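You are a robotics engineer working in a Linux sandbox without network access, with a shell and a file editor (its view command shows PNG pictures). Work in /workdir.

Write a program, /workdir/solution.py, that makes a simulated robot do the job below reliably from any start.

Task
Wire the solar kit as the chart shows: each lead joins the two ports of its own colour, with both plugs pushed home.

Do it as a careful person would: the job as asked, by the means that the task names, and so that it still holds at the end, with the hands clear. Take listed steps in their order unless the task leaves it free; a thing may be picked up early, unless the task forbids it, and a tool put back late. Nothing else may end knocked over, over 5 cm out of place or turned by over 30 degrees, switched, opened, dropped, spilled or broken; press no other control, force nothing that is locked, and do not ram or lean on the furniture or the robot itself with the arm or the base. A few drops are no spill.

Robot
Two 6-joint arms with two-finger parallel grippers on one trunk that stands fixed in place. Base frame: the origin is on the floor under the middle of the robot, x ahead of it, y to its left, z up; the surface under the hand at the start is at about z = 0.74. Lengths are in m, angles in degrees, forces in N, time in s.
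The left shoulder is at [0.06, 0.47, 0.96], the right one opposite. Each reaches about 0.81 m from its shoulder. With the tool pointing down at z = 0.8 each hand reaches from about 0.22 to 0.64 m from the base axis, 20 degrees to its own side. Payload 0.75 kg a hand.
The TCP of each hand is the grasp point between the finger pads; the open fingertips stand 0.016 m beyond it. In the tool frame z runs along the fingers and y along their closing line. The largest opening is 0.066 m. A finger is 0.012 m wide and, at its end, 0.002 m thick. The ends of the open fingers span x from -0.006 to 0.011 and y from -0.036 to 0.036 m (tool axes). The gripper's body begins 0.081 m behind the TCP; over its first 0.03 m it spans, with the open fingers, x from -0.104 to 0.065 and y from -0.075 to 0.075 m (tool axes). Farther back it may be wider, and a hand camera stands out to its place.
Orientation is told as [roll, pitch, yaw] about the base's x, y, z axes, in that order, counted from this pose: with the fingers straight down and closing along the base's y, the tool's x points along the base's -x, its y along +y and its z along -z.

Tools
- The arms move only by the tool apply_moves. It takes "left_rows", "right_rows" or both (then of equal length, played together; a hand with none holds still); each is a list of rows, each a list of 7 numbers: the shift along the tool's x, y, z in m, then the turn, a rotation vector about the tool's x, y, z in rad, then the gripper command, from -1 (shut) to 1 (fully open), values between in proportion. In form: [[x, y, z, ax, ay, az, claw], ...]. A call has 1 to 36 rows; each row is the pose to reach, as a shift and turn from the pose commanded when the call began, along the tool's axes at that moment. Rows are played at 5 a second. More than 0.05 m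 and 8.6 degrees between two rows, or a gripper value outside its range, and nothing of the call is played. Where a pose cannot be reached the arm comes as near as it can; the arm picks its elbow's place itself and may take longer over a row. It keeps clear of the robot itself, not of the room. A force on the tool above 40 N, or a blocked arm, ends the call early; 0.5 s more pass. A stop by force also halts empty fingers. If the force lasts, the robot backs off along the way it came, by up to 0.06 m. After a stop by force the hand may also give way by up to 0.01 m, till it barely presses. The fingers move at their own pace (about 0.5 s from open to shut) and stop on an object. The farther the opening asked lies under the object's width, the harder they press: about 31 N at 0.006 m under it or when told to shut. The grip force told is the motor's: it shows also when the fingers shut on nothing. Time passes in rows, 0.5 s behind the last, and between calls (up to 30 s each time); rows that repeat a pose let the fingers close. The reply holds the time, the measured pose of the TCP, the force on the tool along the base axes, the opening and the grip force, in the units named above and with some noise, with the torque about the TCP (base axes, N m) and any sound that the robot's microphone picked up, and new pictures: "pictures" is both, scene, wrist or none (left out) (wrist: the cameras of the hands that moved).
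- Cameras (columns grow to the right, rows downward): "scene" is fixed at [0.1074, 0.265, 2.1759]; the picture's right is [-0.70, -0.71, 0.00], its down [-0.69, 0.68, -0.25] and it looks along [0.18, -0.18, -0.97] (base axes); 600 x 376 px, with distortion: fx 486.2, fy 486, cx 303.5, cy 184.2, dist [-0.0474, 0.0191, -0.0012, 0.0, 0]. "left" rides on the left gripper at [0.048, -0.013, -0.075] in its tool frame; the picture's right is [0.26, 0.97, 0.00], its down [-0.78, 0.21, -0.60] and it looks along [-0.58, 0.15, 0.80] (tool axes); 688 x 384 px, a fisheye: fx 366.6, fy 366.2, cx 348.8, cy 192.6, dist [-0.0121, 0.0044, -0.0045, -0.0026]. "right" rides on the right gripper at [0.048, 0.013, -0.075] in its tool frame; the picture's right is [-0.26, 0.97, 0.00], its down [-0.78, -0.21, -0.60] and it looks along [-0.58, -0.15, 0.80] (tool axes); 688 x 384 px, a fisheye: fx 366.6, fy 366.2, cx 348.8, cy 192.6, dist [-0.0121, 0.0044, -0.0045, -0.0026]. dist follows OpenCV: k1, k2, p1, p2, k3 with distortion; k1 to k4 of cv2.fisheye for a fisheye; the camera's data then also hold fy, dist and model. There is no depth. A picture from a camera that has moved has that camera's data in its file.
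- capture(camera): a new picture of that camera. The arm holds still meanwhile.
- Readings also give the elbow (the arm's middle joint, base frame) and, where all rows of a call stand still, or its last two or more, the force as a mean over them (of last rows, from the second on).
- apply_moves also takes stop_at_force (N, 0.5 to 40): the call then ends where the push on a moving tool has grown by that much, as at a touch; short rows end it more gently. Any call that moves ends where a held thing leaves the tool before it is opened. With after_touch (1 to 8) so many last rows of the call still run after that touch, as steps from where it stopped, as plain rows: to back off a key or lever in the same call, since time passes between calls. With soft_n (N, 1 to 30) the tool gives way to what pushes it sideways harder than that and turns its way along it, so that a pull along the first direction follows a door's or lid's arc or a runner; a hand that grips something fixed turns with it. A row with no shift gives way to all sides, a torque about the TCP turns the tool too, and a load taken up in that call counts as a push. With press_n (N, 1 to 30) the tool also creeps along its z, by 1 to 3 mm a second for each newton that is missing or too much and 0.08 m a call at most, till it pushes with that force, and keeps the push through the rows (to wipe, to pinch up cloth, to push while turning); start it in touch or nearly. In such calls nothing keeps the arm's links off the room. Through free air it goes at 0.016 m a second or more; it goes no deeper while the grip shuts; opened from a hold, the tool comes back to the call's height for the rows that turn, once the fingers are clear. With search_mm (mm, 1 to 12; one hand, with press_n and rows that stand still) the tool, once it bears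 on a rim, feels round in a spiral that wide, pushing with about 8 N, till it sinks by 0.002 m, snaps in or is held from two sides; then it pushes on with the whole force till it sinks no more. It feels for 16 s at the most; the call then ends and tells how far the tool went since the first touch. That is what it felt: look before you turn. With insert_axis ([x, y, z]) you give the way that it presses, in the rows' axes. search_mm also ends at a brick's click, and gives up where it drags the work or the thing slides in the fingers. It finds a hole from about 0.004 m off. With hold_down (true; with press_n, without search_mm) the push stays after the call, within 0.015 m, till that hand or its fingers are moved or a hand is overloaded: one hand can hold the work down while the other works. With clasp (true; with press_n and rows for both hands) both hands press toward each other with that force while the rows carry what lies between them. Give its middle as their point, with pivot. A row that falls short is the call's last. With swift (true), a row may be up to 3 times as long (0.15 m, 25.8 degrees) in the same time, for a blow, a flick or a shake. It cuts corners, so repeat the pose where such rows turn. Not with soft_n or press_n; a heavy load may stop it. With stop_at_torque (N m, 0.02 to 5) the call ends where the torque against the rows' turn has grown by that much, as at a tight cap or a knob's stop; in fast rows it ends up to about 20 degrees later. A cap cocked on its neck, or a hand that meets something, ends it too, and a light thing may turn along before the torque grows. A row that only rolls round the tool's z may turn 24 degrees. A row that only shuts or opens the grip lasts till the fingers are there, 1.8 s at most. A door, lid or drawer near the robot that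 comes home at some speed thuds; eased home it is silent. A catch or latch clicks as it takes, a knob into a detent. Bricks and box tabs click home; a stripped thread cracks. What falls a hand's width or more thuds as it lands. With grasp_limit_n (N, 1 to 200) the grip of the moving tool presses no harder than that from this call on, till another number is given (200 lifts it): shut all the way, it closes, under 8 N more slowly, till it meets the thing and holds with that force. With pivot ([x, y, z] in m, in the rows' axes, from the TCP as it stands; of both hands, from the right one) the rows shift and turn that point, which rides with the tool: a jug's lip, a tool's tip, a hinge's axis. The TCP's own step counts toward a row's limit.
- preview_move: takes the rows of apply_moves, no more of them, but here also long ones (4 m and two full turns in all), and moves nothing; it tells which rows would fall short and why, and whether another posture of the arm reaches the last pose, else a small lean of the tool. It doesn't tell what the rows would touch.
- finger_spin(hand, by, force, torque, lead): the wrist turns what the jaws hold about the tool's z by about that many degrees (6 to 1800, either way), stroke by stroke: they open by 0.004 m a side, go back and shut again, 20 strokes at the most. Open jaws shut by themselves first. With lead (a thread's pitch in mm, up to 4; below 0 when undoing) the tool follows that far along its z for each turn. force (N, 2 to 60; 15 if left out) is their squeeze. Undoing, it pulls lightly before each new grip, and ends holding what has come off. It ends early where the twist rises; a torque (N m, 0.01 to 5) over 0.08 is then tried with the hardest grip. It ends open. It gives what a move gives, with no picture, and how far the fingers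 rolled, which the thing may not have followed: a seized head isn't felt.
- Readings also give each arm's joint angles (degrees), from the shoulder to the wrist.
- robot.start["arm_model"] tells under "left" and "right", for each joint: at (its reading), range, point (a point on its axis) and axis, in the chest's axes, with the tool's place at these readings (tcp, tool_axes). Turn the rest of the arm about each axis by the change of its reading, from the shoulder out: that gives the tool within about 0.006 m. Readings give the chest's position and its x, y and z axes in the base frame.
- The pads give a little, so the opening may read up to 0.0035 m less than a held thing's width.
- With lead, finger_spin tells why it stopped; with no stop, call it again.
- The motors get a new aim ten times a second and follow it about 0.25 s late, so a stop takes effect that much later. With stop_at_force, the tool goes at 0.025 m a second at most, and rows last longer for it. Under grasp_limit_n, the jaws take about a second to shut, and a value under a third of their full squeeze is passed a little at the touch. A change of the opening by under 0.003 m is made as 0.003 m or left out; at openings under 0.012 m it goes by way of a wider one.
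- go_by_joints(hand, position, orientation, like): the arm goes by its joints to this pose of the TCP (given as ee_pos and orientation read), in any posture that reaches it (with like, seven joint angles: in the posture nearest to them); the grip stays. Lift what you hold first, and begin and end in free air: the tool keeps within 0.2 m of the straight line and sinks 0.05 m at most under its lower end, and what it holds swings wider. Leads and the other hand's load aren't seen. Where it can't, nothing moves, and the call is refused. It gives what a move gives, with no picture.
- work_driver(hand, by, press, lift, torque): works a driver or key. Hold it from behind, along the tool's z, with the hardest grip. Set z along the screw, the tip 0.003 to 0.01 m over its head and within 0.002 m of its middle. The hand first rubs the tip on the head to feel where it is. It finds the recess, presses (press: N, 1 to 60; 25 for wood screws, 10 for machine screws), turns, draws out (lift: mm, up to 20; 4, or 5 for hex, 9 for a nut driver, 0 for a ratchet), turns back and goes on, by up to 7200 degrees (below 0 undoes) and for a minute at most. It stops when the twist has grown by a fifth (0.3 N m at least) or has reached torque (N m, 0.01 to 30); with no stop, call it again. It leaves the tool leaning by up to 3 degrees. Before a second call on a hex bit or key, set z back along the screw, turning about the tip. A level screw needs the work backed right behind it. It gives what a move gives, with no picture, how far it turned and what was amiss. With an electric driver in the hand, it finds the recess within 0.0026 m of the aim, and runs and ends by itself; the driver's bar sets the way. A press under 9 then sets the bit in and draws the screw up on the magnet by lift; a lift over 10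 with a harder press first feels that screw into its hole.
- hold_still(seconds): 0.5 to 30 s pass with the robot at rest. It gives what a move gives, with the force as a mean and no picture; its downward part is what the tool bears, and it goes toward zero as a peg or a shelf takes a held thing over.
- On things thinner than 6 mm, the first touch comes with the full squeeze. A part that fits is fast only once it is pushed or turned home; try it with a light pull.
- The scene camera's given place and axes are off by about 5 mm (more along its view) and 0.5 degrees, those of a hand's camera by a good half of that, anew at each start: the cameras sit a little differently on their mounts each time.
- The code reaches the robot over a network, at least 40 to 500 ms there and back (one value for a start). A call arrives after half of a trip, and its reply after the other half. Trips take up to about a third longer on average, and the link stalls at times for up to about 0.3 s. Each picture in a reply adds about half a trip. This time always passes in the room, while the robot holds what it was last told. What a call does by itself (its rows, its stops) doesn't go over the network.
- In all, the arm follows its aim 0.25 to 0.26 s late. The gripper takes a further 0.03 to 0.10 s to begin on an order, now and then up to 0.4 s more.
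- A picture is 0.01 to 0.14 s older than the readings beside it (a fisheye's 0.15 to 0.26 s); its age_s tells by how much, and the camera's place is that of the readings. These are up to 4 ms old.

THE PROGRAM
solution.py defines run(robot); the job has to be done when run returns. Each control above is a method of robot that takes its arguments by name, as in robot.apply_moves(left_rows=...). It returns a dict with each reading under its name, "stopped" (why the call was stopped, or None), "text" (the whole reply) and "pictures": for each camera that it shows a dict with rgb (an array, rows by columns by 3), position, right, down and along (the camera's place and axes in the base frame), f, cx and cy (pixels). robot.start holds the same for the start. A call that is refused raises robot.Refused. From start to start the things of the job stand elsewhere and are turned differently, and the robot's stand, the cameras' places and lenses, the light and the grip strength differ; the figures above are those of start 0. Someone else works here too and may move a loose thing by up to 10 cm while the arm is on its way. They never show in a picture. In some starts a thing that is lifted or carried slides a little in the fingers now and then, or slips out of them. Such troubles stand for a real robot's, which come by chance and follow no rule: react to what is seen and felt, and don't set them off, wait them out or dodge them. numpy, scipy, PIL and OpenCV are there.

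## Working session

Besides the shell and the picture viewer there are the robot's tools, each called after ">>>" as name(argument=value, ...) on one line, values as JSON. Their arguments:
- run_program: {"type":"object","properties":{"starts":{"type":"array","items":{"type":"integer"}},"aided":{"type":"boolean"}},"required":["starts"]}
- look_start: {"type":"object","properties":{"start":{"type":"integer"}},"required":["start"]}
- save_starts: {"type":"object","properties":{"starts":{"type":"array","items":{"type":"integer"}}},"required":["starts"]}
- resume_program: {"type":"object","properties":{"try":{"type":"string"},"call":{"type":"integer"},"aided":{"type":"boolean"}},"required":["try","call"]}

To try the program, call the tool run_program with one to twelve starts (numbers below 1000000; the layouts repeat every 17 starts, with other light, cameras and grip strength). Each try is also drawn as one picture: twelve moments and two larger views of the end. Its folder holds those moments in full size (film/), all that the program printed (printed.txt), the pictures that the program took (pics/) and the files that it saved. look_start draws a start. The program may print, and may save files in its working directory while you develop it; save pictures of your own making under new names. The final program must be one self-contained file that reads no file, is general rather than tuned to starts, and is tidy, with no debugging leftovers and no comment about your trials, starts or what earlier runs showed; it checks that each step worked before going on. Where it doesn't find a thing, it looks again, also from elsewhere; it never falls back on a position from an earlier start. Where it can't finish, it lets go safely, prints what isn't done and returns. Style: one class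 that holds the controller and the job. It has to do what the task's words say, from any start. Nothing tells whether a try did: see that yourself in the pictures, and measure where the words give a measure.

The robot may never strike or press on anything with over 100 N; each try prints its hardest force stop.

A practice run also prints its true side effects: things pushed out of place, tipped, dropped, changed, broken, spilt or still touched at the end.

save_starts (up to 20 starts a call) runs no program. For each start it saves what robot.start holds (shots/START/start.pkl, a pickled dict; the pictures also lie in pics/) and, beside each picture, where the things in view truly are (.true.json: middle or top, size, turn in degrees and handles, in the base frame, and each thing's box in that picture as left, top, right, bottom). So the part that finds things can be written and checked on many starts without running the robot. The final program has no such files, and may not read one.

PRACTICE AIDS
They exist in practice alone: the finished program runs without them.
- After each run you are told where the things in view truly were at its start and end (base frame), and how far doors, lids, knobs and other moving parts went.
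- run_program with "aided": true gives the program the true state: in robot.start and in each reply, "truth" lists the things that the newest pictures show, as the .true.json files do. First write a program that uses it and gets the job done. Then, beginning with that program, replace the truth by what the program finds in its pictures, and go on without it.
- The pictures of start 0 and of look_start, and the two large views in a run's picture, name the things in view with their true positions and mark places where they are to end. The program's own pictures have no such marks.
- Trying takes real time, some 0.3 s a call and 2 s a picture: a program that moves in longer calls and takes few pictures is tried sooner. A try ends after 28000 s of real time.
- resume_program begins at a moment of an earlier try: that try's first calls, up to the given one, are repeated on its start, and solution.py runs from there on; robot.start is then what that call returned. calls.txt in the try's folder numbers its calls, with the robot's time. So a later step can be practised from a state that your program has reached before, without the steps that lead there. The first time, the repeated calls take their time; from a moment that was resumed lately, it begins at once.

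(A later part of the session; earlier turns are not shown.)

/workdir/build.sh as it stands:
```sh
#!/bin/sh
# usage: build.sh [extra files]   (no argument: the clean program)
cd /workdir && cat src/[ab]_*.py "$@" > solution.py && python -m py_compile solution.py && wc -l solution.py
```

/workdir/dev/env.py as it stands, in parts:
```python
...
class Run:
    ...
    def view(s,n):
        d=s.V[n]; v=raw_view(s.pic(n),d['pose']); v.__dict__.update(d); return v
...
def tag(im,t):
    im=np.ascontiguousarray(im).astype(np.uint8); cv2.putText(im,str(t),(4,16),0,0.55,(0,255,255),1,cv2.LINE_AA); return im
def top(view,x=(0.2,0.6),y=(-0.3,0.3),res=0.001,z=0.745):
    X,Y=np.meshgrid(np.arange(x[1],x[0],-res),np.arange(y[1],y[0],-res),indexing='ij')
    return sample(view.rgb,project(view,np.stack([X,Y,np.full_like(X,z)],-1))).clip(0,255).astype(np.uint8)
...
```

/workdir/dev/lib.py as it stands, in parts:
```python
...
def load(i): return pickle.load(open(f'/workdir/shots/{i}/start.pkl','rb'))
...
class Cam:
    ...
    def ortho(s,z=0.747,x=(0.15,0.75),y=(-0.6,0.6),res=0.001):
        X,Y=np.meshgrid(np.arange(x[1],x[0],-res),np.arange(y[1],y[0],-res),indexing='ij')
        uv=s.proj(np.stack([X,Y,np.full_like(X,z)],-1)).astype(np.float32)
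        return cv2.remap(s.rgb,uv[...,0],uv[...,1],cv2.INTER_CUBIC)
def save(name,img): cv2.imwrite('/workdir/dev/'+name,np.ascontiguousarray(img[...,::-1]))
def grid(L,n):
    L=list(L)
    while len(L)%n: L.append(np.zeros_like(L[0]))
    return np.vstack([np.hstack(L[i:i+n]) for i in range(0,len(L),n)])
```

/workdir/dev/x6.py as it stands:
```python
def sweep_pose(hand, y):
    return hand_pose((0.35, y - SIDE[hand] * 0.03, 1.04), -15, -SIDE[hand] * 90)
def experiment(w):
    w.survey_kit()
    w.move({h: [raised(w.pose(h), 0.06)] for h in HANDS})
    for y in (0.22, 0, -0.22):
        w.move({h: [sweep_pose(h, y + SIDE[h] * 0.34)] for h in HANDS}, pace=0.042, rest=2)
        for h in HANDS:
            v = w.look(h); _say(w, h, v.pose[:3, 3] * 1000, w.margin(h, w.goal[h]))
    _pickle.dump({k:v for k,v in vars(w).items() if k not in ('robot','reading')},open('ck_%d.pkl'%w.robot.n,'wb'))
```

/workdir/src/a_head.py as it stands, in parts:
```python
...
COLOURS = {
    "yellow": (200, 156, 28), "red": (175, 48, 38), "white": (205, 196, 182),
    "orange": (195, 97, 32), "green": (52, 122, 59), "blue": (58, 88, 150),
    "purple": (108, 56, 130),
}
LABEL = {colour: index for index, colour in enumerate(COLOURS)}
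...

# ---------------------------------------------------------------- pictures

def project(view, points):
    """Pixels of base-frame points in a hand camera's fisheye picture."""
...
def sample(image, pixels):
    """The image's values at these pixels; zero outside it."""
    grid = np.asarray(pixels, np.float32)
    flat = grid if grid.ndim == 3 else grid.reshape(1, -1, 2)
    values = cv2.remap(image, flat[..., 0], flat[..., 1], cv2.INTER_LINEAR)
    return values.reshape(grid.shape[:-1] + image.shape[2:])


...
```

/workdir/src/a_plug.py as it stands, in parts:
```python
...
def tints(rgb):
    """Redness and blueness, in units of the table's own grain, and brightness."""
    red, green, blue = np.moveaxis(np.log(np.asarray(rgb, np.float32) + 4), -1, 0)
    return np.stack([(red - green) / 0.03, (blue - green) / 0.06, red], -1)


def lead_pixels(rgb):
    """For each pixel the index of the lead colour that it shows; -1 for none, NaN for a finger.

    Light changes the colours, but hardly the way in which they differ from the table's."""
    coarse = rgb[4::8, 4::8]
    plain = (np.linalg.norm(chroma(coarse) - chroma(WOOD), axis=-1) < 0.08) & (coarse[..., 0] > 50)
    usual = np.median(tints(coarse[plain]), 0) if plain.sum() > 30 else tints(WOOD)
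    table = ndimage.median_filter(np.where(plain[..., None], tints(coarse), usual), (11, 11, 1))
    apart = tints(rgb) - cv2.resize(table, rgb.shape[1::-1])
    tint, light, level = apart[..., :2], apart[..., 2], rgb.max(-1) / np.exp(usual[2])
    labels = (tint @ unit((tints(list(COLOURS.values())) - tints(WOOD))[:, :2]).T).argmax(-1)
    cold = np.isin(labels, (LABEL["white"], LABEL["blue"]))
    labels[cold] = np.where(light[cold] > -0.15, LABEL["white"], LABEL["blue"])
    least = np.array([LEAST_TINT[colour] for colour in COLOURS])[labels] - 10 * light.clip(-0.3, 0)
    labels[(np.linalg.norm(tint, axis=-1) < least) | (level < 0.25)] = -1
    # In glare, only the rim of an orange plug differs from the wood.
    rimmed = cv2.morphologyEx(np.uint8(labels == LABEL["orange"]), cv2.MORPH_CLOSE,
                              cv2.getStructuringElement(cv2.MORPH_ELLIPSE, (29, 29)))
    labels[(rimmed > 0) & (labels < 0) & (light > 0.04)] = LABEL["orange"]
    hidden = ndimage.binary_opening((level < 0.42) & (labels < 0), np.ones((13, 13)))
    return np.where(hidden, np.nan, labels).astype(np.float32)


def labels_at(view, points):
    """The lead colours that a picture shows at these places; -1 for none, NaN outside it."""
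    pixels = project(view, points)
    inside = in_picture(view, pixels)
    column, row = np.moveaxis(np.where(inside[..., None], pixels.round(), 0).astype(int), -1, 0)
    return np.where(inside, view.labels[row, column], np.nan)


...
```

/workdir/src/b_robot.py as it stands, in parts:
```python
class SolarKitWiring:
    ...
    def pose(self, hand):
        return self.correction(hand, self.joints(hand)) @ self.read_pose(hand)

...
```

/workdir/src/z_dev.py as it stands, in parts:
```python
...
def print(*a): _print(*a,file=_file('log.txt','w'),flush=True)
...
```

```bash
cd /workdir && cat >> src/a_plug.py <<'EOF'
EOF
cd dev && cat > sweeps.py <<'EOF'
exec(open('/workdir/dev/env.py').read())
def fused(views, points, what=labels_at):
    shown = np.array([labels_at(view, points) for view in views])
    far = np.array([np.linalg.norm(points - view.pose[:3, 3], axis=-1) for view in views])
    nearest = np.where(np.isnan(shown), np.inf, far).argmin(0)
    return np.take_along_axis(shown, nearest[None], 0)[0], nearest
PAL=np.array(list(COLOURS.values())+[(0,0,0)],np.uint8)
def maps(views,res=0.002):
    X,Y=np.meshgrid(np.arange(0.54,0.18,-res),np.arange(0.68,-0.68,-res),indexing='ij'); P=np.stack([X,Y,np.full_like(X,0.744)],-1)
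    L,near=fused(views,P); im=np.where(np.isnan(L)[...,None],60,PAL[np.nan_to_num(L).astype(int)]).astype(np.uint8)
    rgb=np.take_along_axis(np.array([sample(v.rgb,project(v,P)) for v in views]),near[None,...,None],0)[0].clip(0,255).astype(np.uint8)
    return rgb,im
if __name__=='__main__':
    out=[]
    for name in sys.argv[1:]:
        R=Run(name); views=[R.view(n) for n in sorted(R.V)[-6:]]
        a,b=maps(views); out+=[tag(a,name),b]
    save('o.png',grid(out,2))
EOF
python sweeps.py 016_start{0,1,2,3,4,5,6,7,8}; python - <<'EOF'
exec(open('/workdir/dev/env.py').read())
R=Run('016_start1'); save('o2.png',grid([R.view(n).rgb.astype(np.uint8) for n in sorted(R.V)[-6:]],2))
EOF
tail -n 12 ../runs/016_start1/log.txt | cut -c1-250
```

```text
Fri Jan  1 23:11:03 2027
 21    28 CAL 46 [535.7   0.  782. ] -0.09 yel384/4 red275/4 whi184/2 yel107/5 red71/3 whi35/3 ora-1/3 gre-37/2 blu-73/3 pur-109/2 ora-176/2 gre-256/5 blu-338/4 pur-412/4
 24    36 left [ 339.4  557.1 1112.8] 42.70487169696388
 25    36 right [ 337.8 -117.  1122.5] 9.68980088054003
 27    39 left [ 336.4  339.8 1122.7] 32.45517362523367
 28    39 right [ 337.  -338.2 1117.2] 31.532210094737206
 30    42 left [ 336.4  116.3 1122.2] 10.570201261693734
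 31    42 right [ 339.7 -560.1 1115.5] 41.79142769455634
 31    42 CAL 46 [535.7   0.  782. ] -0.09 yel384/4 red275/4 whi184/2 yel107/5 red71/3 whi35/3 ora-1/3 gre-37/2 blu-73/3 pur-109/2 ora-176/2 gre-256/5 blu-338/4 pur-412/4
Fri Jan  1 23:11:57 2027 cpu 7 wired 0
```

View /workdir/dev/o.png

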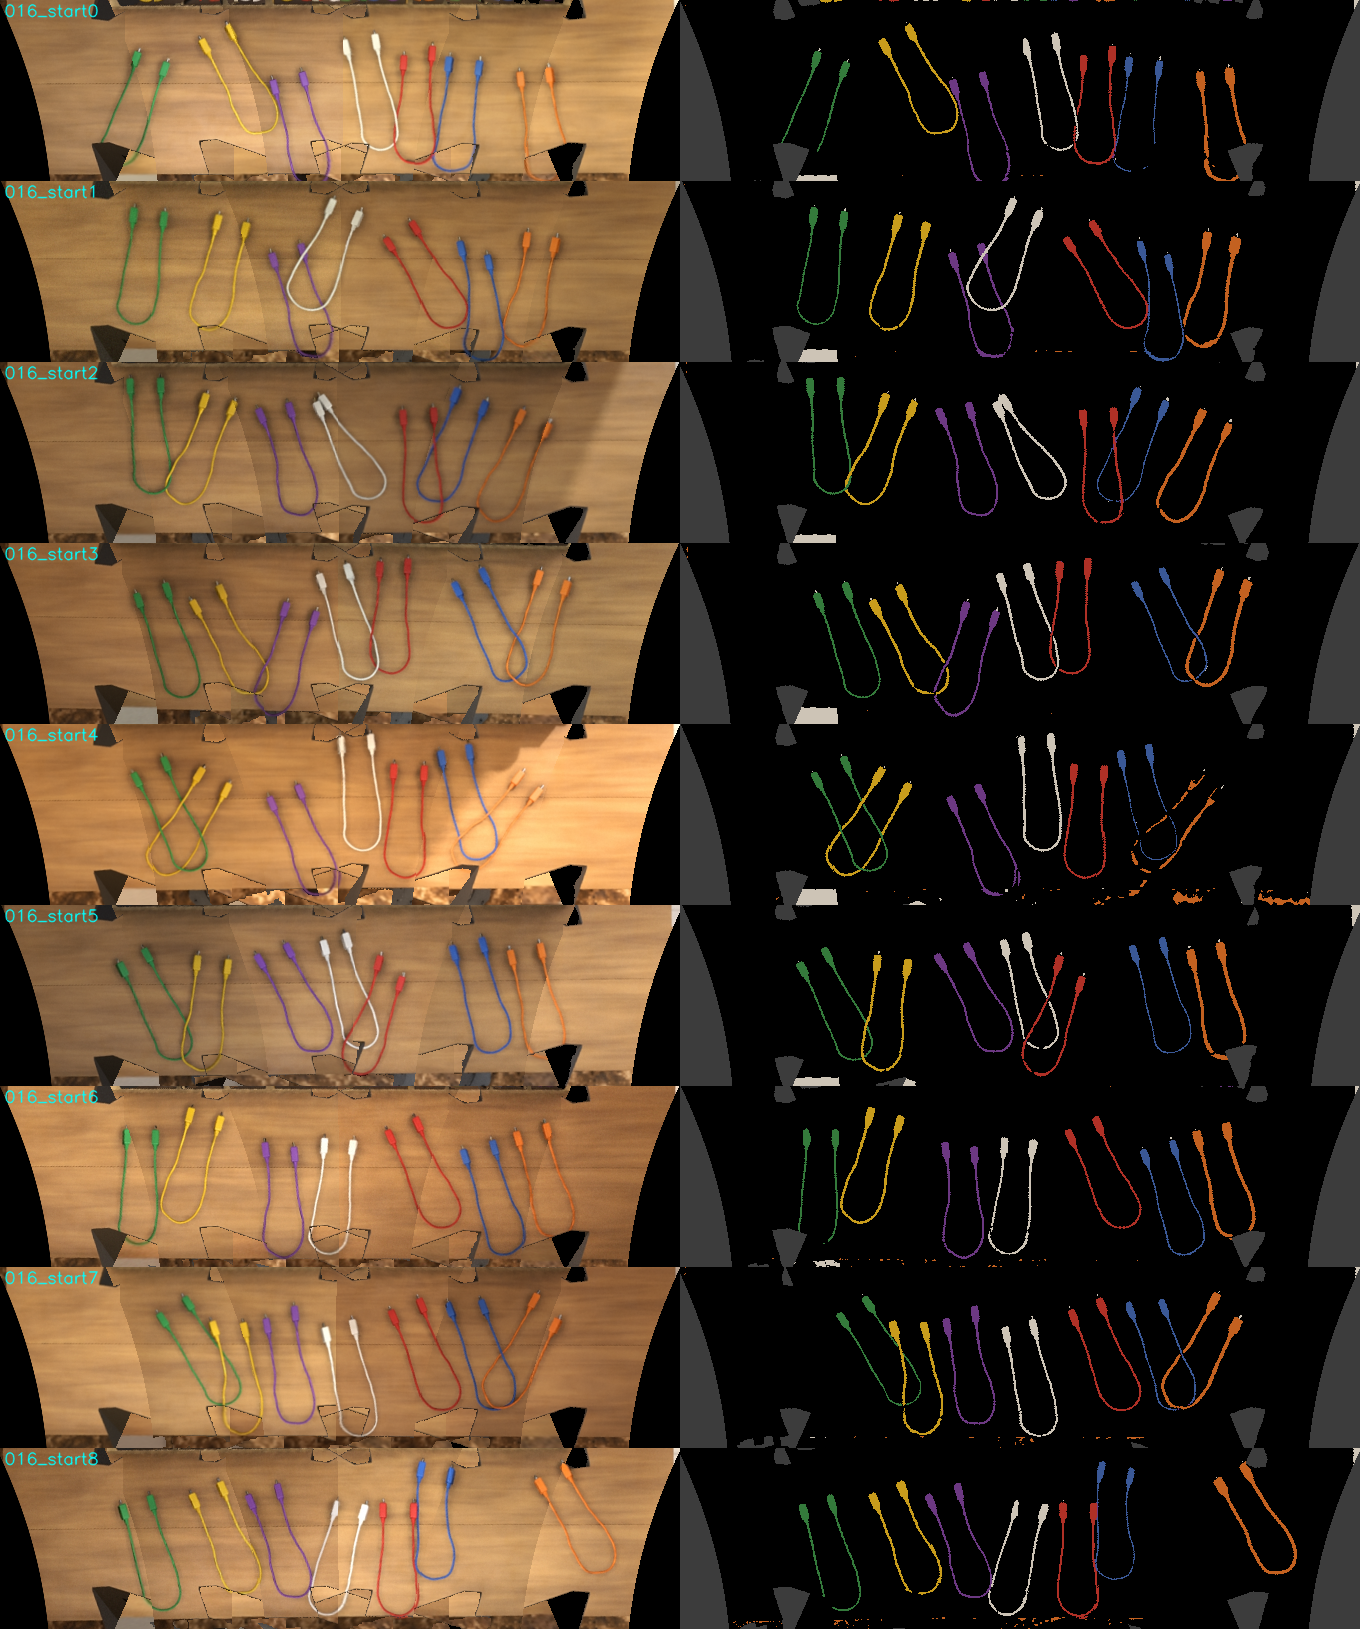

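View /workdir/dev/o2.png

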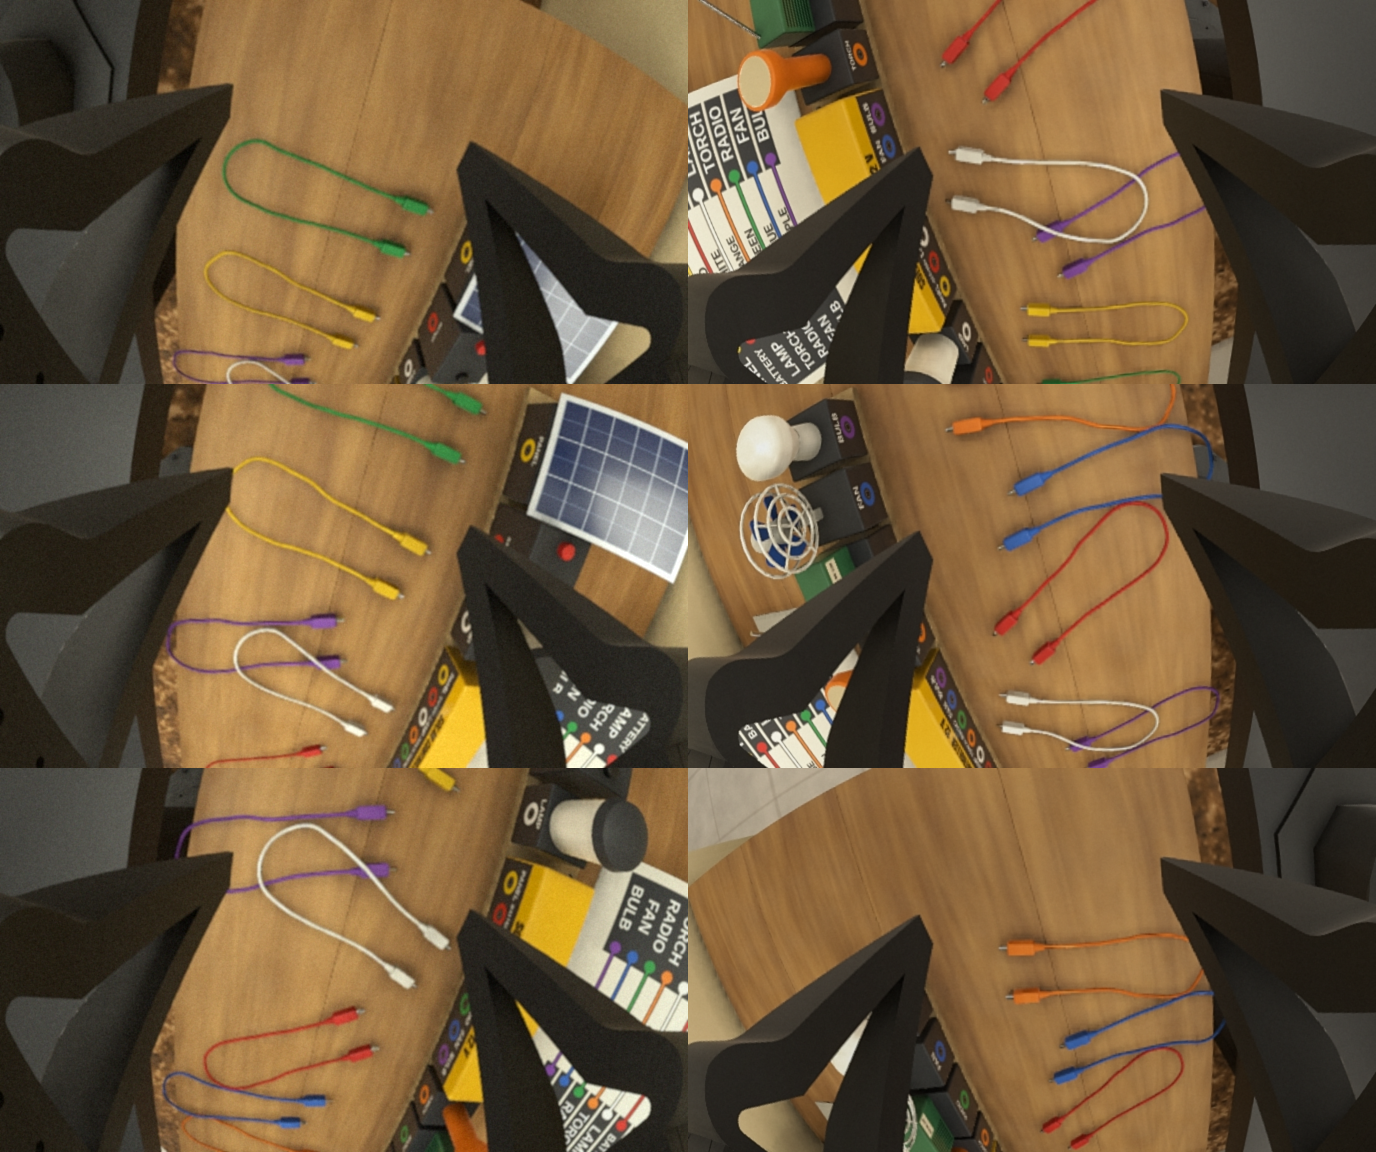

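```bash
cd /workdir/dev && python - <<'EOF'
exec(open('/workdir/dev/env.py').read())
R=Run('016_start4'); V=[R.view(n) for n in sorted(R.V)[-6:]]
out=[]
for v in (V[3],V[5]):
    t=top(v,x=(0.19,0.5),y=(-0.47,-0.17),res=0.0007); ti=tints(t)
    from scipy import ndimage as N
    bg=np.stack([N.median_filter(ti[::4,::4,k],15) for k in range(3)],-1); d=ti-cv2.resize(bg,t.shape[1::-1])
    show=lambda a:np.repeat((128+a).clip(0,255).astype(np.uint8)[...,None],3,-1)
    out+=[t,show(d[...,0]*20),show(d[...,1]*20),show(d[...,2]*500)]
    for p in ((0.421,-0.357,0.754),(0.389,-0.393,0.754),(0.40,-0.44,0.74),(0.36,-0.34,0.74)): print(p,sample(v.smooth,project(v,np.array([p]))))
save('o.png',grid(out,4))
EOF
```

```text
(0.421, -0.357, 0.754) [[224.99 143.27  80.04]]
(0.389, -0.393, 0.754) [[217.18 145.12  85.65]]
(0.4, -0.44, 0.74) [[0. 0. 0.]]
(0.36, -0.34, 0.74) [[253.96 202.87 125.69]]
(0.421, -0.357, 0.754) [[247.33 143.61  65.89]]
(0.389, -0.393, 0.754) [[244.07 141.49  66.68]]
(0.4, -0.44, 0.74) [[250.8  179.53 107.99]]
(0.36, -0.34, 0.74) [[254.66 206.29 126.46]]
```

View /workdir/dev/o.png

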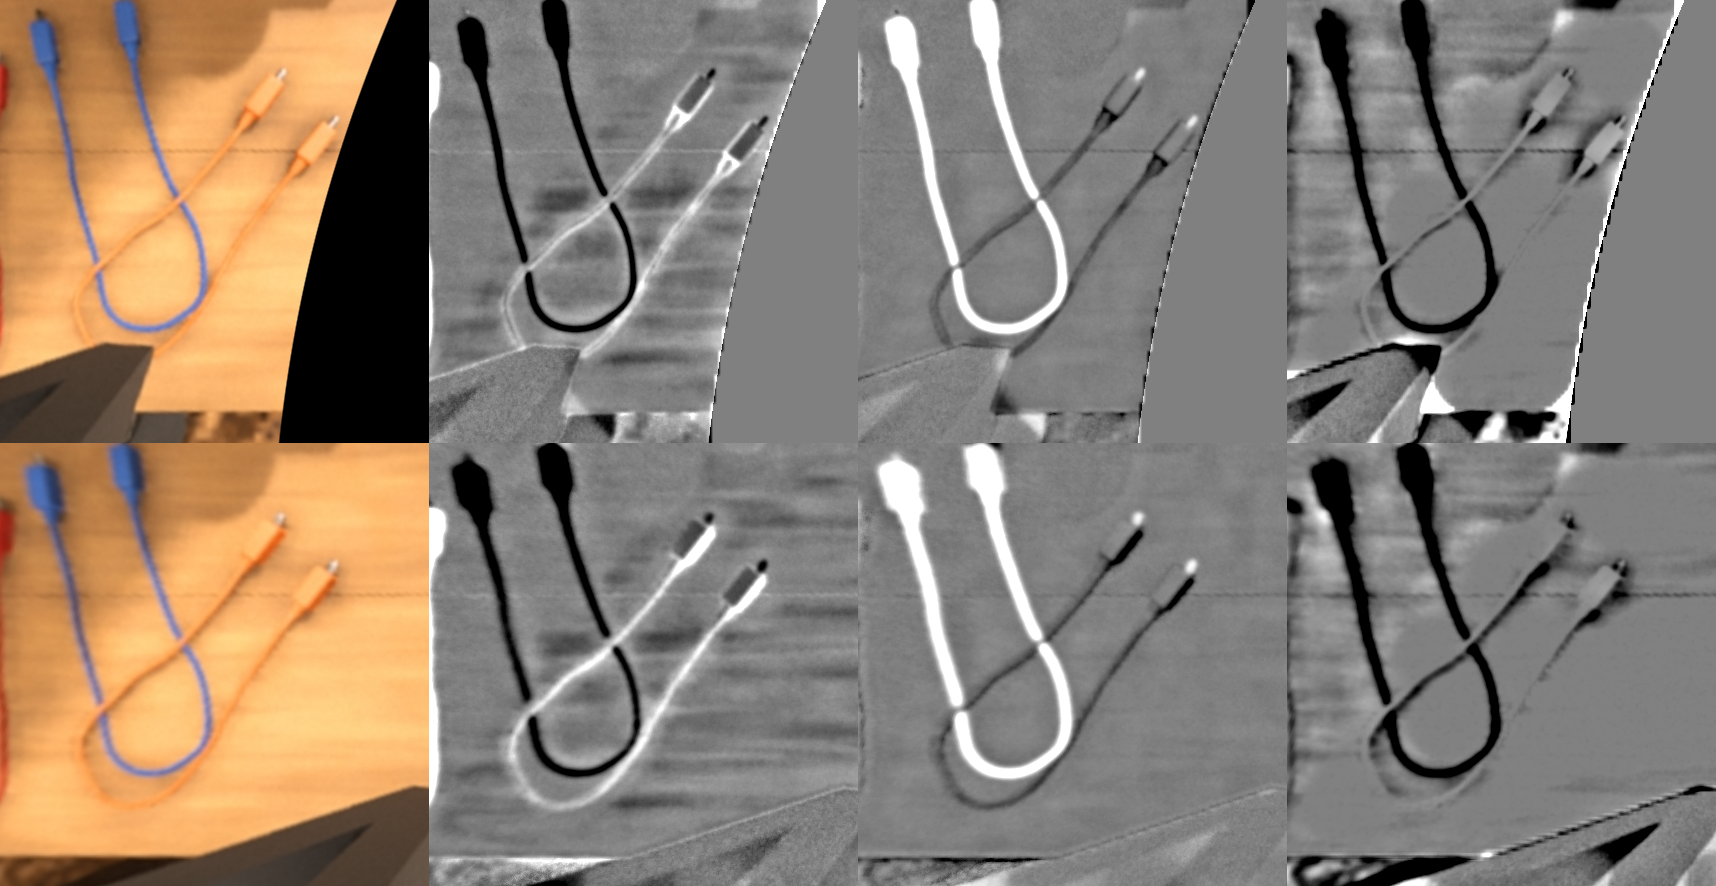

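```bash
cd /workdir/dev && python - <<'EOF'
from lib import *
L=[]
for i in range(37):
    im=Cam(load(i)['pictures']['scene']).ortho(x=(0.18,0.56),y=(-0.66,0.66),res=0.004).copy(); cv2.putText(im,str(i),(2,12),0,0.45,(0,255,255)); L.append(im)
save('o.png',grid(L,4))
EOF
```

```text
(no output)
```

View /workdir/dev/o.png

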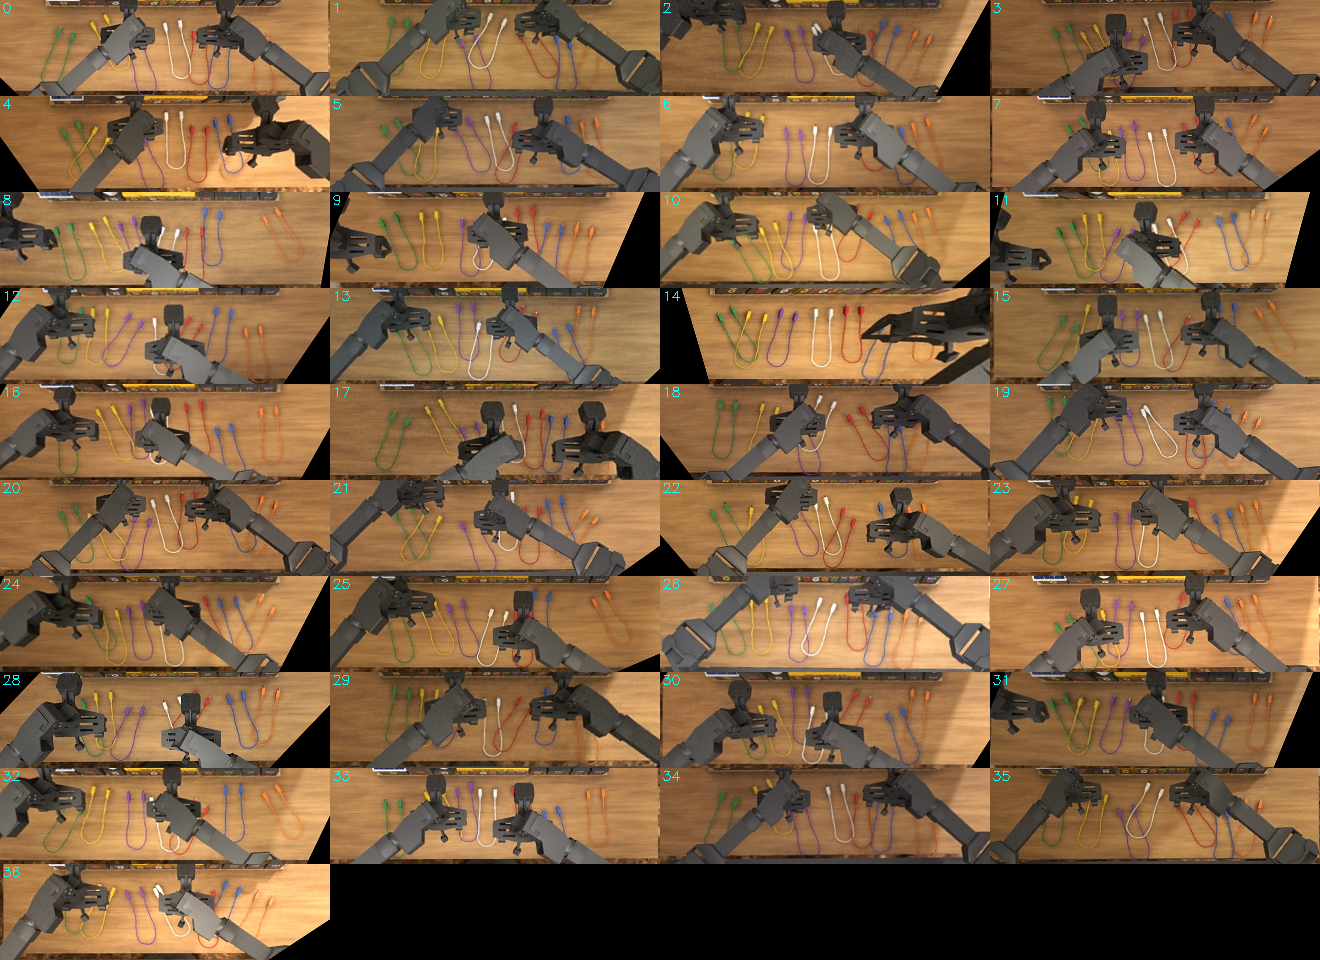

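```bash
cd /workdir && sed -i 's/for y in (0.22, 0, -0.22):/for y in (0.24, 0.08, -0.08, -0.24):/; s/SIDE\[h\] \* 0.34/SIDE[h] * 0.36/' dev/x6.py && ./build.sh src/z_dev.py dev/x6.py
```

```text
1431 solution.py
```

>>> run_program(starts=[4,11,29,36,26,27,30,14,32,33], aided=true)

```text
start 4: the program ran to its end; ended at 74 s after 56 calls; force stops 0; side effects: none; picture: runs/017_start4/film.png
truly, at the start (base frame, m): yellow lead middle [0.309, 0.317, 0.743]; yellow plug middle [0.431, 0.279, 0.747], turned -121.0 degrees; yellow plug middle [0.4, 0.226, 0.747], turned -117.0 degrees; red lead middle [0.306, -0.133, 0.743]; red plug middle [0.433, -0.111, 0.747], turned -93.0 degrees; red plug middle [0.429, -0.171, 0.747], turned -93.0 degrees; white lead middle [0.364, -0.045, 0.743]; white plug middle [0.487, -0.007, 0.747], turned -86.0 degrees; white plug middle [0.491, -0.067, 0.747], turned -86.0 degrees; orange lead middle [0.309, -0.296, 0.744]; orange plug middle [0.421, -0.357, 0.747], turned -128.0 degrees; orange plug middle [0.389, -0.393, 0.747], turned -129.0 degrees; green lead middle [0.324, 0.32, 0.745]; green plug middle [0.422, 0.402, 0.747], turned -63.0 degrees; green plug middle [0.453, 0.344, 0.747], turned -68.0 degrees; blue lead middle [0.344, -0.264, 0.743]
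truly, at the end (base frame, m): yellow lead middle [0.309, 0.317, 0.743]; yellow plug middle [0.431, 0.279, 0.747], turned -121.0 degrees; yellow plug middle [0.4, 0.226, 0.747], turned -117.0 degrees; red lead middle [0.306, -0.133, 0.743]; red plug middle [0.433, -0.111, 0.747], turned -93.0 degrees; red plug middle [0.429, -0.171, 0.747], turned -93.0 degrees; white lead middle [0.364, -0.045, 0.743]; white plug middle [0.487, -0.007, 0.747], turned -86.0 degrees; white plug middle [0.491, -0.067, 0.747], turned -86.0 degrees; orange lead middle [0.309, -0.296, 0.744]; orange plug middle [0.421, -0.357, 0.747], turned -128.0 degrees; orange plug middle [0.389, -0.393, 0.747], turned -129.0 degrees; green lead middle [0.324, 0.32, 0.745]; green plug middle [0.422, 0.402, 0.747], turned -63.0 degrees; green plug middle [0.453, 0.344, 0.747], turned -68.0 degrees; blue lead middle [0.344, -0.264, 0.743]
wired 0 t 73 steps 0

start 11: the program ran to its end; ended at 44 s after 35 calls; force stops 0; side effects: none; picture: runs/017_start11/film.png
truly, at the start (base frame, m): yellow lead middle [0.337, 0.234, 0.745]; yellow plug middle [0.46, 0.27, 0.747], turned -84.0 degrees; yellow plug middle [0.463, 0.21, 0.747], turned -87.0 degrees; red lead middle [0.347, -0.085, 0.744]; red plug middle [0.47, -0.122, 0.747], turned -121.0 degrees; red plug middle [0.439, -0.174, 0.747], turned -117.0 degrees; white lead middle [0.316, -0.081, 0.745]; white plug middle [0.422, -0.007, 0.747], turned -72.0 degrees; white plug middle [0.444, -0.066, 0.747], turned -68.0 degrees; orange lead middle [0.35, -0.403, 0.744]; orange plug middle [0.477, -0.398, 0.747], turned -101.0 degrees; orange plug middle [0.467, -0.457, 0.747], turned -103.0 degrees; green lead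 middle [0.303, 0.295, 0.745]; green plug middle [0.404, 0.374, 0.747], turned -64.0 degrees; green plug middle [0.43, 0.32, 0.747], turned -68.0 degrees; blue lead middle [0.335, -0.327, 0.744]
truly, at the end (base frame, m): yellow lead middle [0.337, 0.234, 0.745]; yellow plug middle [0.46, 0.27, 0.747], turned -84.0 degrees; yellow plug middle [0.463, 0.21, 0.747], turned -87.0 degrees; red lead middle [0.347, -0.085, 0.744]; red plug middle [0.47, -0.122, 0.747], turned -121.0 degrees; red plug middle [0.439, -0.174, 0.747], turned -117.0 degrees; white lead middle [0.316, -0.081, 0.745]; white plug middle [0.422, -0.007, 0.747], turned -72.0 degrees; white plug middle [0.444, -0.066, 0.747], turned -68.0 degrees; orange lead middle [0.35, -0.403, 0.744]; orange plug middle [0.477, -0.398, 0.747], turned -101.0 degrees; orange plug middle [0.467, -0.457, 0.747], turned -103.0 degrees; green lead middle [0.303, 0.295, 0.745]; green plug middle [0.404, 0.374, 0.747], turned -64.0 degrees; green plug middle [0.43, 0.32, 0.747], turned -68.0 degrees; blue lead middle [0.335, -0.327, 0.744]
wired 0 t 43 steps 0

start 29: the program ran to its end; ended at 48 s after 35 calls; force stops 0; side effects: none; picture: runs/017_start29/film.png
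truly, at the start (base frame, m): yellow lead middle [0.346, 0.273, 0.743]; yellow plug middle [0.471, 0.289, 0.747], turned -92.0 degrees; yellow plug middle [0.469, 0.23, 0.747], turned -97.0 degrees; red lead middle [0.316, -0.057, 0.745]; red plug middle [0.435, -0.096, 0.747], turned -121.0 degrees; red plug middle [0.411, -0.147, 0.747], turned -122.0 degrees; white lead middle [0.306, 0.008, 0.743]; white plug middle [0.431, 0.041, 0.747], turned -86.0 degrees; white plug middle [0.431, -0.015, 0.747], turned -90.0 degrees; orange lead middle [0.27, -0.374, 0.743]; orange plug middle [0.389, -0.326, 0.747], turned -81.0 degrees; orange plug middle [0.398, -0.385, 0.747], turned -81.0 degrees; green lead middle [0.35, 0.388, 0.743]; green plug middle [0.478, 0.398, 0.747], turned -99.0 degrees; green plug middle [0.469, 0.339, 0.747], turned -99.0 degrees; blue lead middle [0.345, -0.213, 0.743]
truly, at the end (base frame, m): yellow lead middle [0.346, 0.273, 0.743]; yellow plug middle [0.471, 0.289, 0.747], turned -92.0 degrees; yellow plug middle [0.469, 0.23, 0.747], turned -97.0 degrees; red lead middle [0.316, -0.057, 0.745]; red plug middle [0.435, -0.096, 0.747], turned -121.0 degrees; red plug middle [0.411, -0.147, 0.747], turned -122.0 degrees; white lead middle [0.306, 0.008, 0.743]; white plug middle [0.431, 0.041, 0.747], turned -86.0 degrees; white plug middle [0.431, -0.015, 0.747], turned -90.0 degrees; orange lead middle [0.27, -0.374, 0.743]; orange plug middle [0.389, -0.326, 0.747], turned -81.0 degrees; orange plug middle [0.398, -0.385, 0.747], turned -81.0 degrees; green lead middle [0.35, 0.388, 0.743]; green plug middle [0.478, 0.398, 0.747], turned -99.0 degrees; green plug middle [0.469, 0.339, 0.747], turned -99.0 degrees; blue lead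 middle [0.345, -0.213, 0.743]
wired 0 t 47 steps 0

start 36: the program ran to its end; ended at 42 s after 35 calls; force stops 0; side effects: none; picture: runs/017_start36/film.png
truly, at the start (base frame, m): yellow lead middle [0.34, 0.295, 0.744]; yellow plug middle [0.463, 0.278, 0.747], turned -108.0 degrees; yellow plug middle [0.449, 0.222, 0.747], turned -112.0 degrees; red lead middle [0.306, -0.159, 0.744]; red plug middle [0.429, -0.122, 0.747], turned -86.0 degrees; red plug middle [0.433, -0.182, 0.747], turned -86.0 degrees; white lead middle [0.348, -0.022, 0.743]; white plug middle [0.447, 0.049, 0.747], turned -67.0 degrees; white plug middle [0.461, 0.037, 0.747], turned -54.0 degrees; orange lead middle [0.305, -0.33, 0.743]; orange plug middle [0.431, -0.355, 0.747], turned -115.0 degrees; orange plug middle [0.406, -0.41, 0.747], turned -115.0 degrees; green lead middle [0.367, 0.384, 0.744]; green plug middle [0.492, 0.423, 0.747], turned -87.0 degrees; green plug middle [0.493, 0.363, 0.747], turned -89.0 degrees; blue lead middle [0.345, -0.208, 0.743]
truly, at the end (base frame, m): yellow lead middle [0.34, 0.295, 0.744]; yellow plug middle [0.463, 0.278, 0.747], turned -108.0 degrees; yellow plug middle [0.449, 0.222, 0.747], turned -112.0 degrees; red lead middle [0.306, -0.159, 0.744]; red plug middle [0.429, -0.122, 0.747], turned -86.0 degrees; red plug middle [0.433, -0.182, 0.747], turned -86.0 degrees; white lead middle [0.348, -0.022, 0.743]; white plug middle [0.447, 0.049, 0.747], turned -67.0 degrees; white plug middle [0.461, 0.037, 0.747], turned -54.0 degrees; orange lead middle [0.305, -0.33, 0.743]; orange plug middle [0.431, -0.355, 0.747], turned -115.0 degrees; orange plug middle [0.406, -0.41, 0.747], turned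 -115.0 degrees; green lead middle [0.367, 0.384, 0.744]; green plug middle [0.492, 0.423, 0.747], turned -87.0 degrees; green plug middle [0.493, 0.363, 0.747], turned -89.0 degrees; blue lead middle [0.345, -0.208, 0.743]
wired 0 t 42 steps 0

start 26: the program ran to its end; ended at 41 s after 35 calls; force stops 0; side effects: none; picture: runs/017_start26/film.png
truly, at the start (base frame, m): yellow lead middle [0.34, 0.251, 0.743]; yellow plug middle [0.462, 0.291, 0.747], turned -86.0 degrees; yellow plug middle [0.467, 0.231, 0.747], turned -86.0 degrees; red lead middle [0.355, -0.132, 0.743]; red plug middle [0.477, -0.092, 0.747], turned -85.0 degrees; red plug middle [0.482, -0.152, 0.747], turned -85.0 degrees; white lead middle [0.333, 0.032, 0.744]; white plug middle [0.462, 0.018, 0.747], turned -110.0 degrees; white plug middle [0.44, -0.038, 0.747], turned -112.0 degrees; orange lead middle [0.283, -0.331, 0.743]; orange plug middle [0.411, -0.329, 0.747], turned -103.0 degrees; orange plug middle [0.398, -0.387, 0.747], turned -103.0 degrees; green lead middle [0.331, 0.37, 0.743]; green plug middle [0.433, 0.447, 0.747], turned -66.0 degrees; green plug middle [0.458, 0.392, 0.747], turned -66.0 degrees; blue lead middle [0.291, -0.212, 0.743]
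truly, at the end (base frame, m): yellow lead middle [0.34, 0.251, 0.743]; yellow plug middle [0.462, 0.291, 0.747], turned -86.0 degrees; yellow plug middle [0.467, 0.231, 0.747], turned -86.0 degrees; red lead middle [0.355, -0.132, 0.743]; red plug middle [0.477, -0.092, 0.747], turned -85.0 degrees; red plug middle [0.482, -0.152, 0.747], turned -85.0 degrees; white lead middle [0.333, 0.032, 0.744]; white plug middle [0.462, 0.018, 0.747], turned -110.0 degrees; white plug middle [0.44, -0.038, 0.747], turned -112.0 degrees; orange lead middle [0.283, -0.331, 0.743]; orange plug middle [0.411, -0.329, 0.747], turned -103.0 degrees; orange plug middle [0.398, -0.387, 0.747], turned -103.0 degrees; green lead middle [0.331, 0.37, 0.743]; green plug middle [0.433, 0.447, 0.747], turned -66.0 degrees; green plug middle [0.458, 0.392, 0.747], turned -66.0 degrees; blue lead middle [0.291, -0.212, 0.743]
wired 0 t 41 steps 0

start 27: the program ran to its end; ended at 81 s after 56 calls; force stops 0; side effects: none; picture: runs/017_start27/film.png
truly, at the start (base frame, m): yellow lead middle [0.289, 0.188, 0.744]; yellow plug middle [0.397, 0.256, 0.747], turned -70.0 degrees; yellow plug middle [0.417, 0.2, 0.747], turned -74.0 degrees; red lead middle [0.358, -0.099, 0.743]; red plug middle [0.484, -0.122, 0.747], turned -113.0 degrees; red plug middle [0.46, -0.177, 0.747], turned -113.0 degrees; white lead middle [0.289, -0.008, 0.743]; white plug middle [0.407, 0.043, 0.747], turned -80.0 degrees; white plug middle [0.417, -0.016, 0.747], turned -80.0 degrees; orange lead middle [0.346, -0.422, 0.743]; orange plug middle [0.453, -0.352, 0.747], turned -71.0 degrees; orange plug middle [0.473, -0.409, 0.747], turned -71.0 degrees; green lead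 middle [0.274, 0.286, 0.743]; green plug middle [0.362, 0.379, 0.747], turned -57.0 degrees; green plug middle [0.395, 0.329, 0.747], turned -57.0 degrees; blue lead middle [0.334, -0.319, 0.743]
truly, at the end (base frame, m): yellow lead middle [0.289, 0.188, 0.744]; yellow plug middle [0.397, 0.256, 0.747], turned -70.0 degrees; yellow plug middle [0.417, 0.2, 0.747], turned -74.0 degrees; red lead middle [0.358, -0.099, 0.743]; red plug middle [0.484, -0.122, 0.747], turned -113.0 degrees; red plug middle [0.46, -0.177, 0.747], turned -113.0 degrees; white lead middle [0.289, -0.008, 0.743]; white plug middle [0.407, 0.043, 0.747], turned -80.0 degrees; white plug middle [0.417, -0.016, 0.747], turned -80.0 degrees; orange lead middle [0.346, -0.422, 0.743]; orange plug middle [0.453, -0.352, 0.747], turned -71.0 degrees; orange plug middle [0.473, -0.409, 0.747], turned -71.0 degrees; green lead middle [0.274, 0.286, 0.743]; green plug middle [0.362, 0.379, 0.747], turned -57.0 degrees; green plug middle [0.395, 0.329, 0.747], turned -57.0 degrees; blue lead middle [0.334, -0.319, 0.743]
wired 0 t 79 steps 0

start 30: the program ran to its end; ended at 57 s after 35 calls; force stops 0; side effects: none; picture: runs/017_start30/film.png
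truly, at the start (base frame, m): yellow lead middle [0.314, 0.197, 0.743]; yellow plug middle [0.421, 0.268, 0.747], turned -70.0 degrees; yellow plug middle [0.441, 0.212, 0.747], turned -70.0 degrees; red lead middle [0.355, -0.081, 0.743]; red plug middle [0.48, -0.109, 0.747], turned -116.0 degrees; red plug middle [0.454, -0.163, 0.747], turned -116.0 degrees; white lead middle [0.289, 0.051, 0.744]; white plug middle [0.416, 0.059, 0.747], turned -103.0 degrees; white plug middle [0.409, -0.001, 0.747], turned -100.0 degrees; orange lead middle [0.358, -0.354, 0.743]; orange plug middle [0.485, -0.341, 0.747], turned -98.0 degrees; orange plug middle [0.477, -0.4, 0.747], turned -98.0 degrees; green lead middle [0.301, 0.305, 0.743]; green plug middle [0.401, 0.387, 0.747], turned -64.0 degrees; green plug middle [0.427, 0.333, 0.747], turned -64.0 degrees; blue lead middle [0.284, -0.316, 0.744]
truly, at the end (base frame, m): yellow lead middle [0.314, 0.197, 0.743]; yellow plug middle [0.421, 0.268, 0.747], turned -70.0 degrees; yellow plug middle [0.441, 0.212, 0.747], turned -70.0 degrees; red lead middle [0.355, -0.081, 0.743]; red plug middle [0.48, -0.109, 0.747], turned -116.0 degrees; red plug middle [0.454, -0.163, 0.747], turned -116.0 degrees; white lead middle [0.289, 0.051, 0.744]; white plug middle [0.416, 0.059, 0.747], turned -103.0 degrees; white plug middle [0.409, -0.001, 0.747], turned -100.0 degrees; orange lead middle [0.358, -0.354, 0.743]; orange plug middle [0.485, -0.341, 0.747], turned -98.0 degrees; orange plug middle [0.477, -0.4, 0.747], turned -98.0 degrees; green lead middle [0.301, 0.305, 0.743]; green plug middle [0.401, 0.387, 0.747], turned -64.0 degrees; green plug middle [0.427, 0.333, 0.747], turned -64.0 degrees; blue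 lead middle [0.284, -0.316, 0.744]
wired 0 t 55 steps 0

start 14: the program ran to its end; ended at 49 s after 35 calls; force stops 0; side effects: none; picture: runs/017_start14/film.png
truly, at the start (base frame, m): yellow lead middle [0.328, 0.305, 0.744]; yellow plug middle [0.455, 0.305, 0.747], turned -109.0 degrees; yellow plug middle [0.443, 0.24, 0.747], turned -105.0 degrees; red lead middle [0.35, -0.115, 0.743]; red plug middle [0.475, -0.086, 0.747], turned -91.0 degrees; red plug middle [0.474, -0.146, 0.747], turned -91.0 degrees; white lead middle [0.338, 0.008, 0.743]; white plug middle [0.463, 0.038, 0.747], turned -90.0 degrees; white plug middle [0.463, -0.022, 0.747], turned -90.0 degrees; orange lead middle [0.349, -0.406, 0.743]; orange plug middle [0.476, -0.39, 0.747], turned -96.0 degrees; orange plug middle [0.47, -0.449, 0.747], turned -96.0 degrees; green lead middle [0.348, 0.328, 0.745]; green plug middle [0.443, 0.416, 0.747], turned -64.0 degrees; green plug middle [0.47, 0.364, 0.747], turned -61.0 degrees; blue lead middle [0.279, -0.213, 0.743]
truly, at the end (base frame, m): yellow lead middle [0.328, 0.305, 0.744]; yellow plug middle [0.455, 0.305, 0.747], turned -109.0 degrees; yellow plug middle [0.443, 0.24, 0.747], turned -105.0 degrees; red lead middle [0.35, -0.115, 0.743]; red plug middle [0.475, -0.086, 0.747], turned -91.0 degrees; red plug middle [0.474, -0.146, 0.747], turned -91.0 degrees; white lead middle [0.338, 0.008, 0.743]; white plug middle [0.463, 0.038, 0.747], turned -90.0 degrees; white plug middle [0.463, -0.022, 0.747], turned -90.0 degrees; orange lead middle [0.349, -0.406, 0.743]; orange plug middle [0.476, -0.39, 0.747], turned -96.0 degrees; orange plug middle [0.47, -0.449, 0.747], turned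 -96.0 degrees; green lead middle [0.348, 0.328, 0.745]; green plug middle [0.443, 0.416, 0.747], turned -64.0 degrees; green plug middle [0.47, 0.364, 0.747], turned -61.0 degrees; blue lead middle [0.279, -0.213, 0.743]
wired 0 t 48 steps 0

start 32: the program ran to its end; ended at 48 s after 35 calls; force stops 0; side effects: none; picture: runs/017_start32/film.png
truly, at the start (base frame, m): yellow lead middle [0.35, 0.287, 0.743]; yellow plug middle [0.479, 0.286, 0.747], turned -104.0 degrees; yellow plug middle [0.464, 0.227, 0.747], turned -104.0 degrees; red lead middle [0.303, -0.079, 0.744]; red plug middle [0.426, -0.114, 0.747], turned -118.0 degrees; red plug middle [0.397, -0.165, 0.747], turned -120.0 degrees; white lead middle [0.321, -0.008, 0.743]; white plug middle [0.435, 0.052, 0.747], turned -76.0 degrees; white plug middle [0.449, -0.006, 0.747], turned -77.0 degrees; orange lead middle [0.363, -0.49, 0.743]; orange plug middle [0.454, -0.4, 0.747], turned -59.0 degrees; orange plug middle [0.485, -0.451, 0.747], turned -59.0 degrees; green lead middle [0.309, 0.424, 0.743]; green plug middle [0.432, 0.385, 0.747], turned -121.0 degrees; green plug middle [0.401, 0.334, 0.747], turned -121.0 degrees; blue lead middle [0.356, -0.276, 0.743]
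truly, at the end (base frame, m): yellow lead middle [0.35, 0.287, 0.743]; yellow plug middle [0.479, 0.286, 0.747], turned -104.0 degrees; yellow plug middle [0.464, 0.227, 0.747], turned -104.0 degrees; red lead middle [0.303, -0.079, 0.744]; red plug middle [0.426, -0.114, 0.747], turned -118.0 degrees; red plug middle [0.397, -0.165, 0.747], turned -120.0 degrees; white lead middle [0.321, -0.008, 0.743]; white plug middle [0.435, 0.052, 0.747], turned -76.0 degrees; white plug middle [0.449, -0.006, 0.747], turned -77.0 degrees; orange lead middle [0.363, -0.49, 0.743]; orange plug middle [0.454, -0.4, 0.747], turned -59.0 degrees; orange plug middle [0.485, -0.451, 0.747], turned -59.0 degrees; green lead middle [0.309, 0.424, 0.743]; green plug middle [0.432, 0.385, 0.747], turned -121.0 degrees; green plug middle [0.401, 0.334, 0.747], turned -121.0 degrees; blue lead middle [0.356, -0.276, 0.743]
wired 0 t 46 steps 0

start 33: the program ran to its end; ended at 48 s after 35 calls; force stops 0; side effects: none; picture: runs/017_start33/film.png
truly, at the start (base frame, m): yellow lead middle [0.349, 0.181, 0.744]; yellow plug middle [0.456, 0.263, 0.747], turned -65.0 degrees; yellow plug middle [0.468, 0.203, 0.747], turned -63.0 degrees; red lead middle [0.356, -0.133, 0.743]; red plug middle [0.474, -0.083, 0.747], turned -81.0 degrees; red plug middle [0.484, -0.142, 0.747], turned -81.0 degrees; white lead middle [0.339, 0.022, 0.743]; white plug middle [0.465, 0.05, 0.747], turned -91.0 degrees; white plug middle [0.464, -0.01, 0.747], turned -91.0 degrees; orange lead middle [0.336, -0.424, 0.743]; orange plug middle [0.457, -0.383, 0.747], turned -85.0 degrees; orange plug middle [0.462, -0.443, 0.747], turned -85.0 degrees; green lead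 middle [0.293, 0.389, 0.743]; green plug middle [0.416, 0.43, 0.747], turned -85.0 degrees; green plug middle [0.421, 0.37, 0.747], turned -85.0 degrees; blue lead middle [0.264, -0.269, 0.743]
truly, at the end (base frame, m): yellow lead middle [0.349, 0.181, 0.744]; yellow plug middle [0.456, 0.263, 0.747], turned -65.0 degrees; yellow plug middle [0.468, 0.203, 0.747], turned -63.0 degrees; red lead middle [0.356, -0.133, 0.743]; red plug middle [0.474, -0.083, 0.747], turned -81.0 degrees; red plug middle [0.484, -0.142, 0.747], turned -81.0 degrees; white lead middle [0.339, 0.022, 0.743]; white plug middle [0.465, 0.05, 0.747], turned -91.0 degrees; white plug middle [0.464, -0.01, 0.747], turned -91.0 degrees; orange lead middle [0.336, -0.424, 0.743]; orange plug middle [0.457, -0.383, 0.747], turned -85.0 degrees; orange plug middle [0.462, -0.443, 0.747], turned -85.0 degrees; green lead middle [0.293, 0.389, 0.743]; green plug middle [0.416, 0.43, 0.747], turned -85.0 degrees; green plug middle [0.421, 0.37, 0.747], turned -85.0 degrees; blue lead middle [0.264, -0.269, 0.743]
wired 0 t 47 steps 0
```

```bash
cd /workdir && python - <<'EOF'
P='src/a_plug.py'; s=open(P).read()
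old='''    labels[(rimmed > 0) & (labels < 0) & (light > 0.04)] = LABEL["orange"]
    hidden = ndimage.binary_opening((level < 0.42) & (labels < 0), np.ones((13, 13)))
'''
new='''    labels[(rimmed > 0) & (labels < 0) & ((light > 0.04) | (rgb[..., 0] > 250))] = LABEL["orange"]
    hidden = ndimage.binary_opening((level < 0.42) & (labels < 0), np.ones((13, 13)))
    hidden = ndimage.binary_dilation(hidden, iterations=3) & (labels < 0)
'''
assert old in s; open(P,'w').write(s.replace(old,new))
EOF
cd dev && sed -i 's/sorted(R.V)\[-6:\]/[n for n in sorted(R.V) if R.V[n]["pose"][2,3]>1.08][-8:]/' sweeps.py && python sweeps.py 017_start{4,11,29,36,26,27,30,32}
```

```text
(no output)
```

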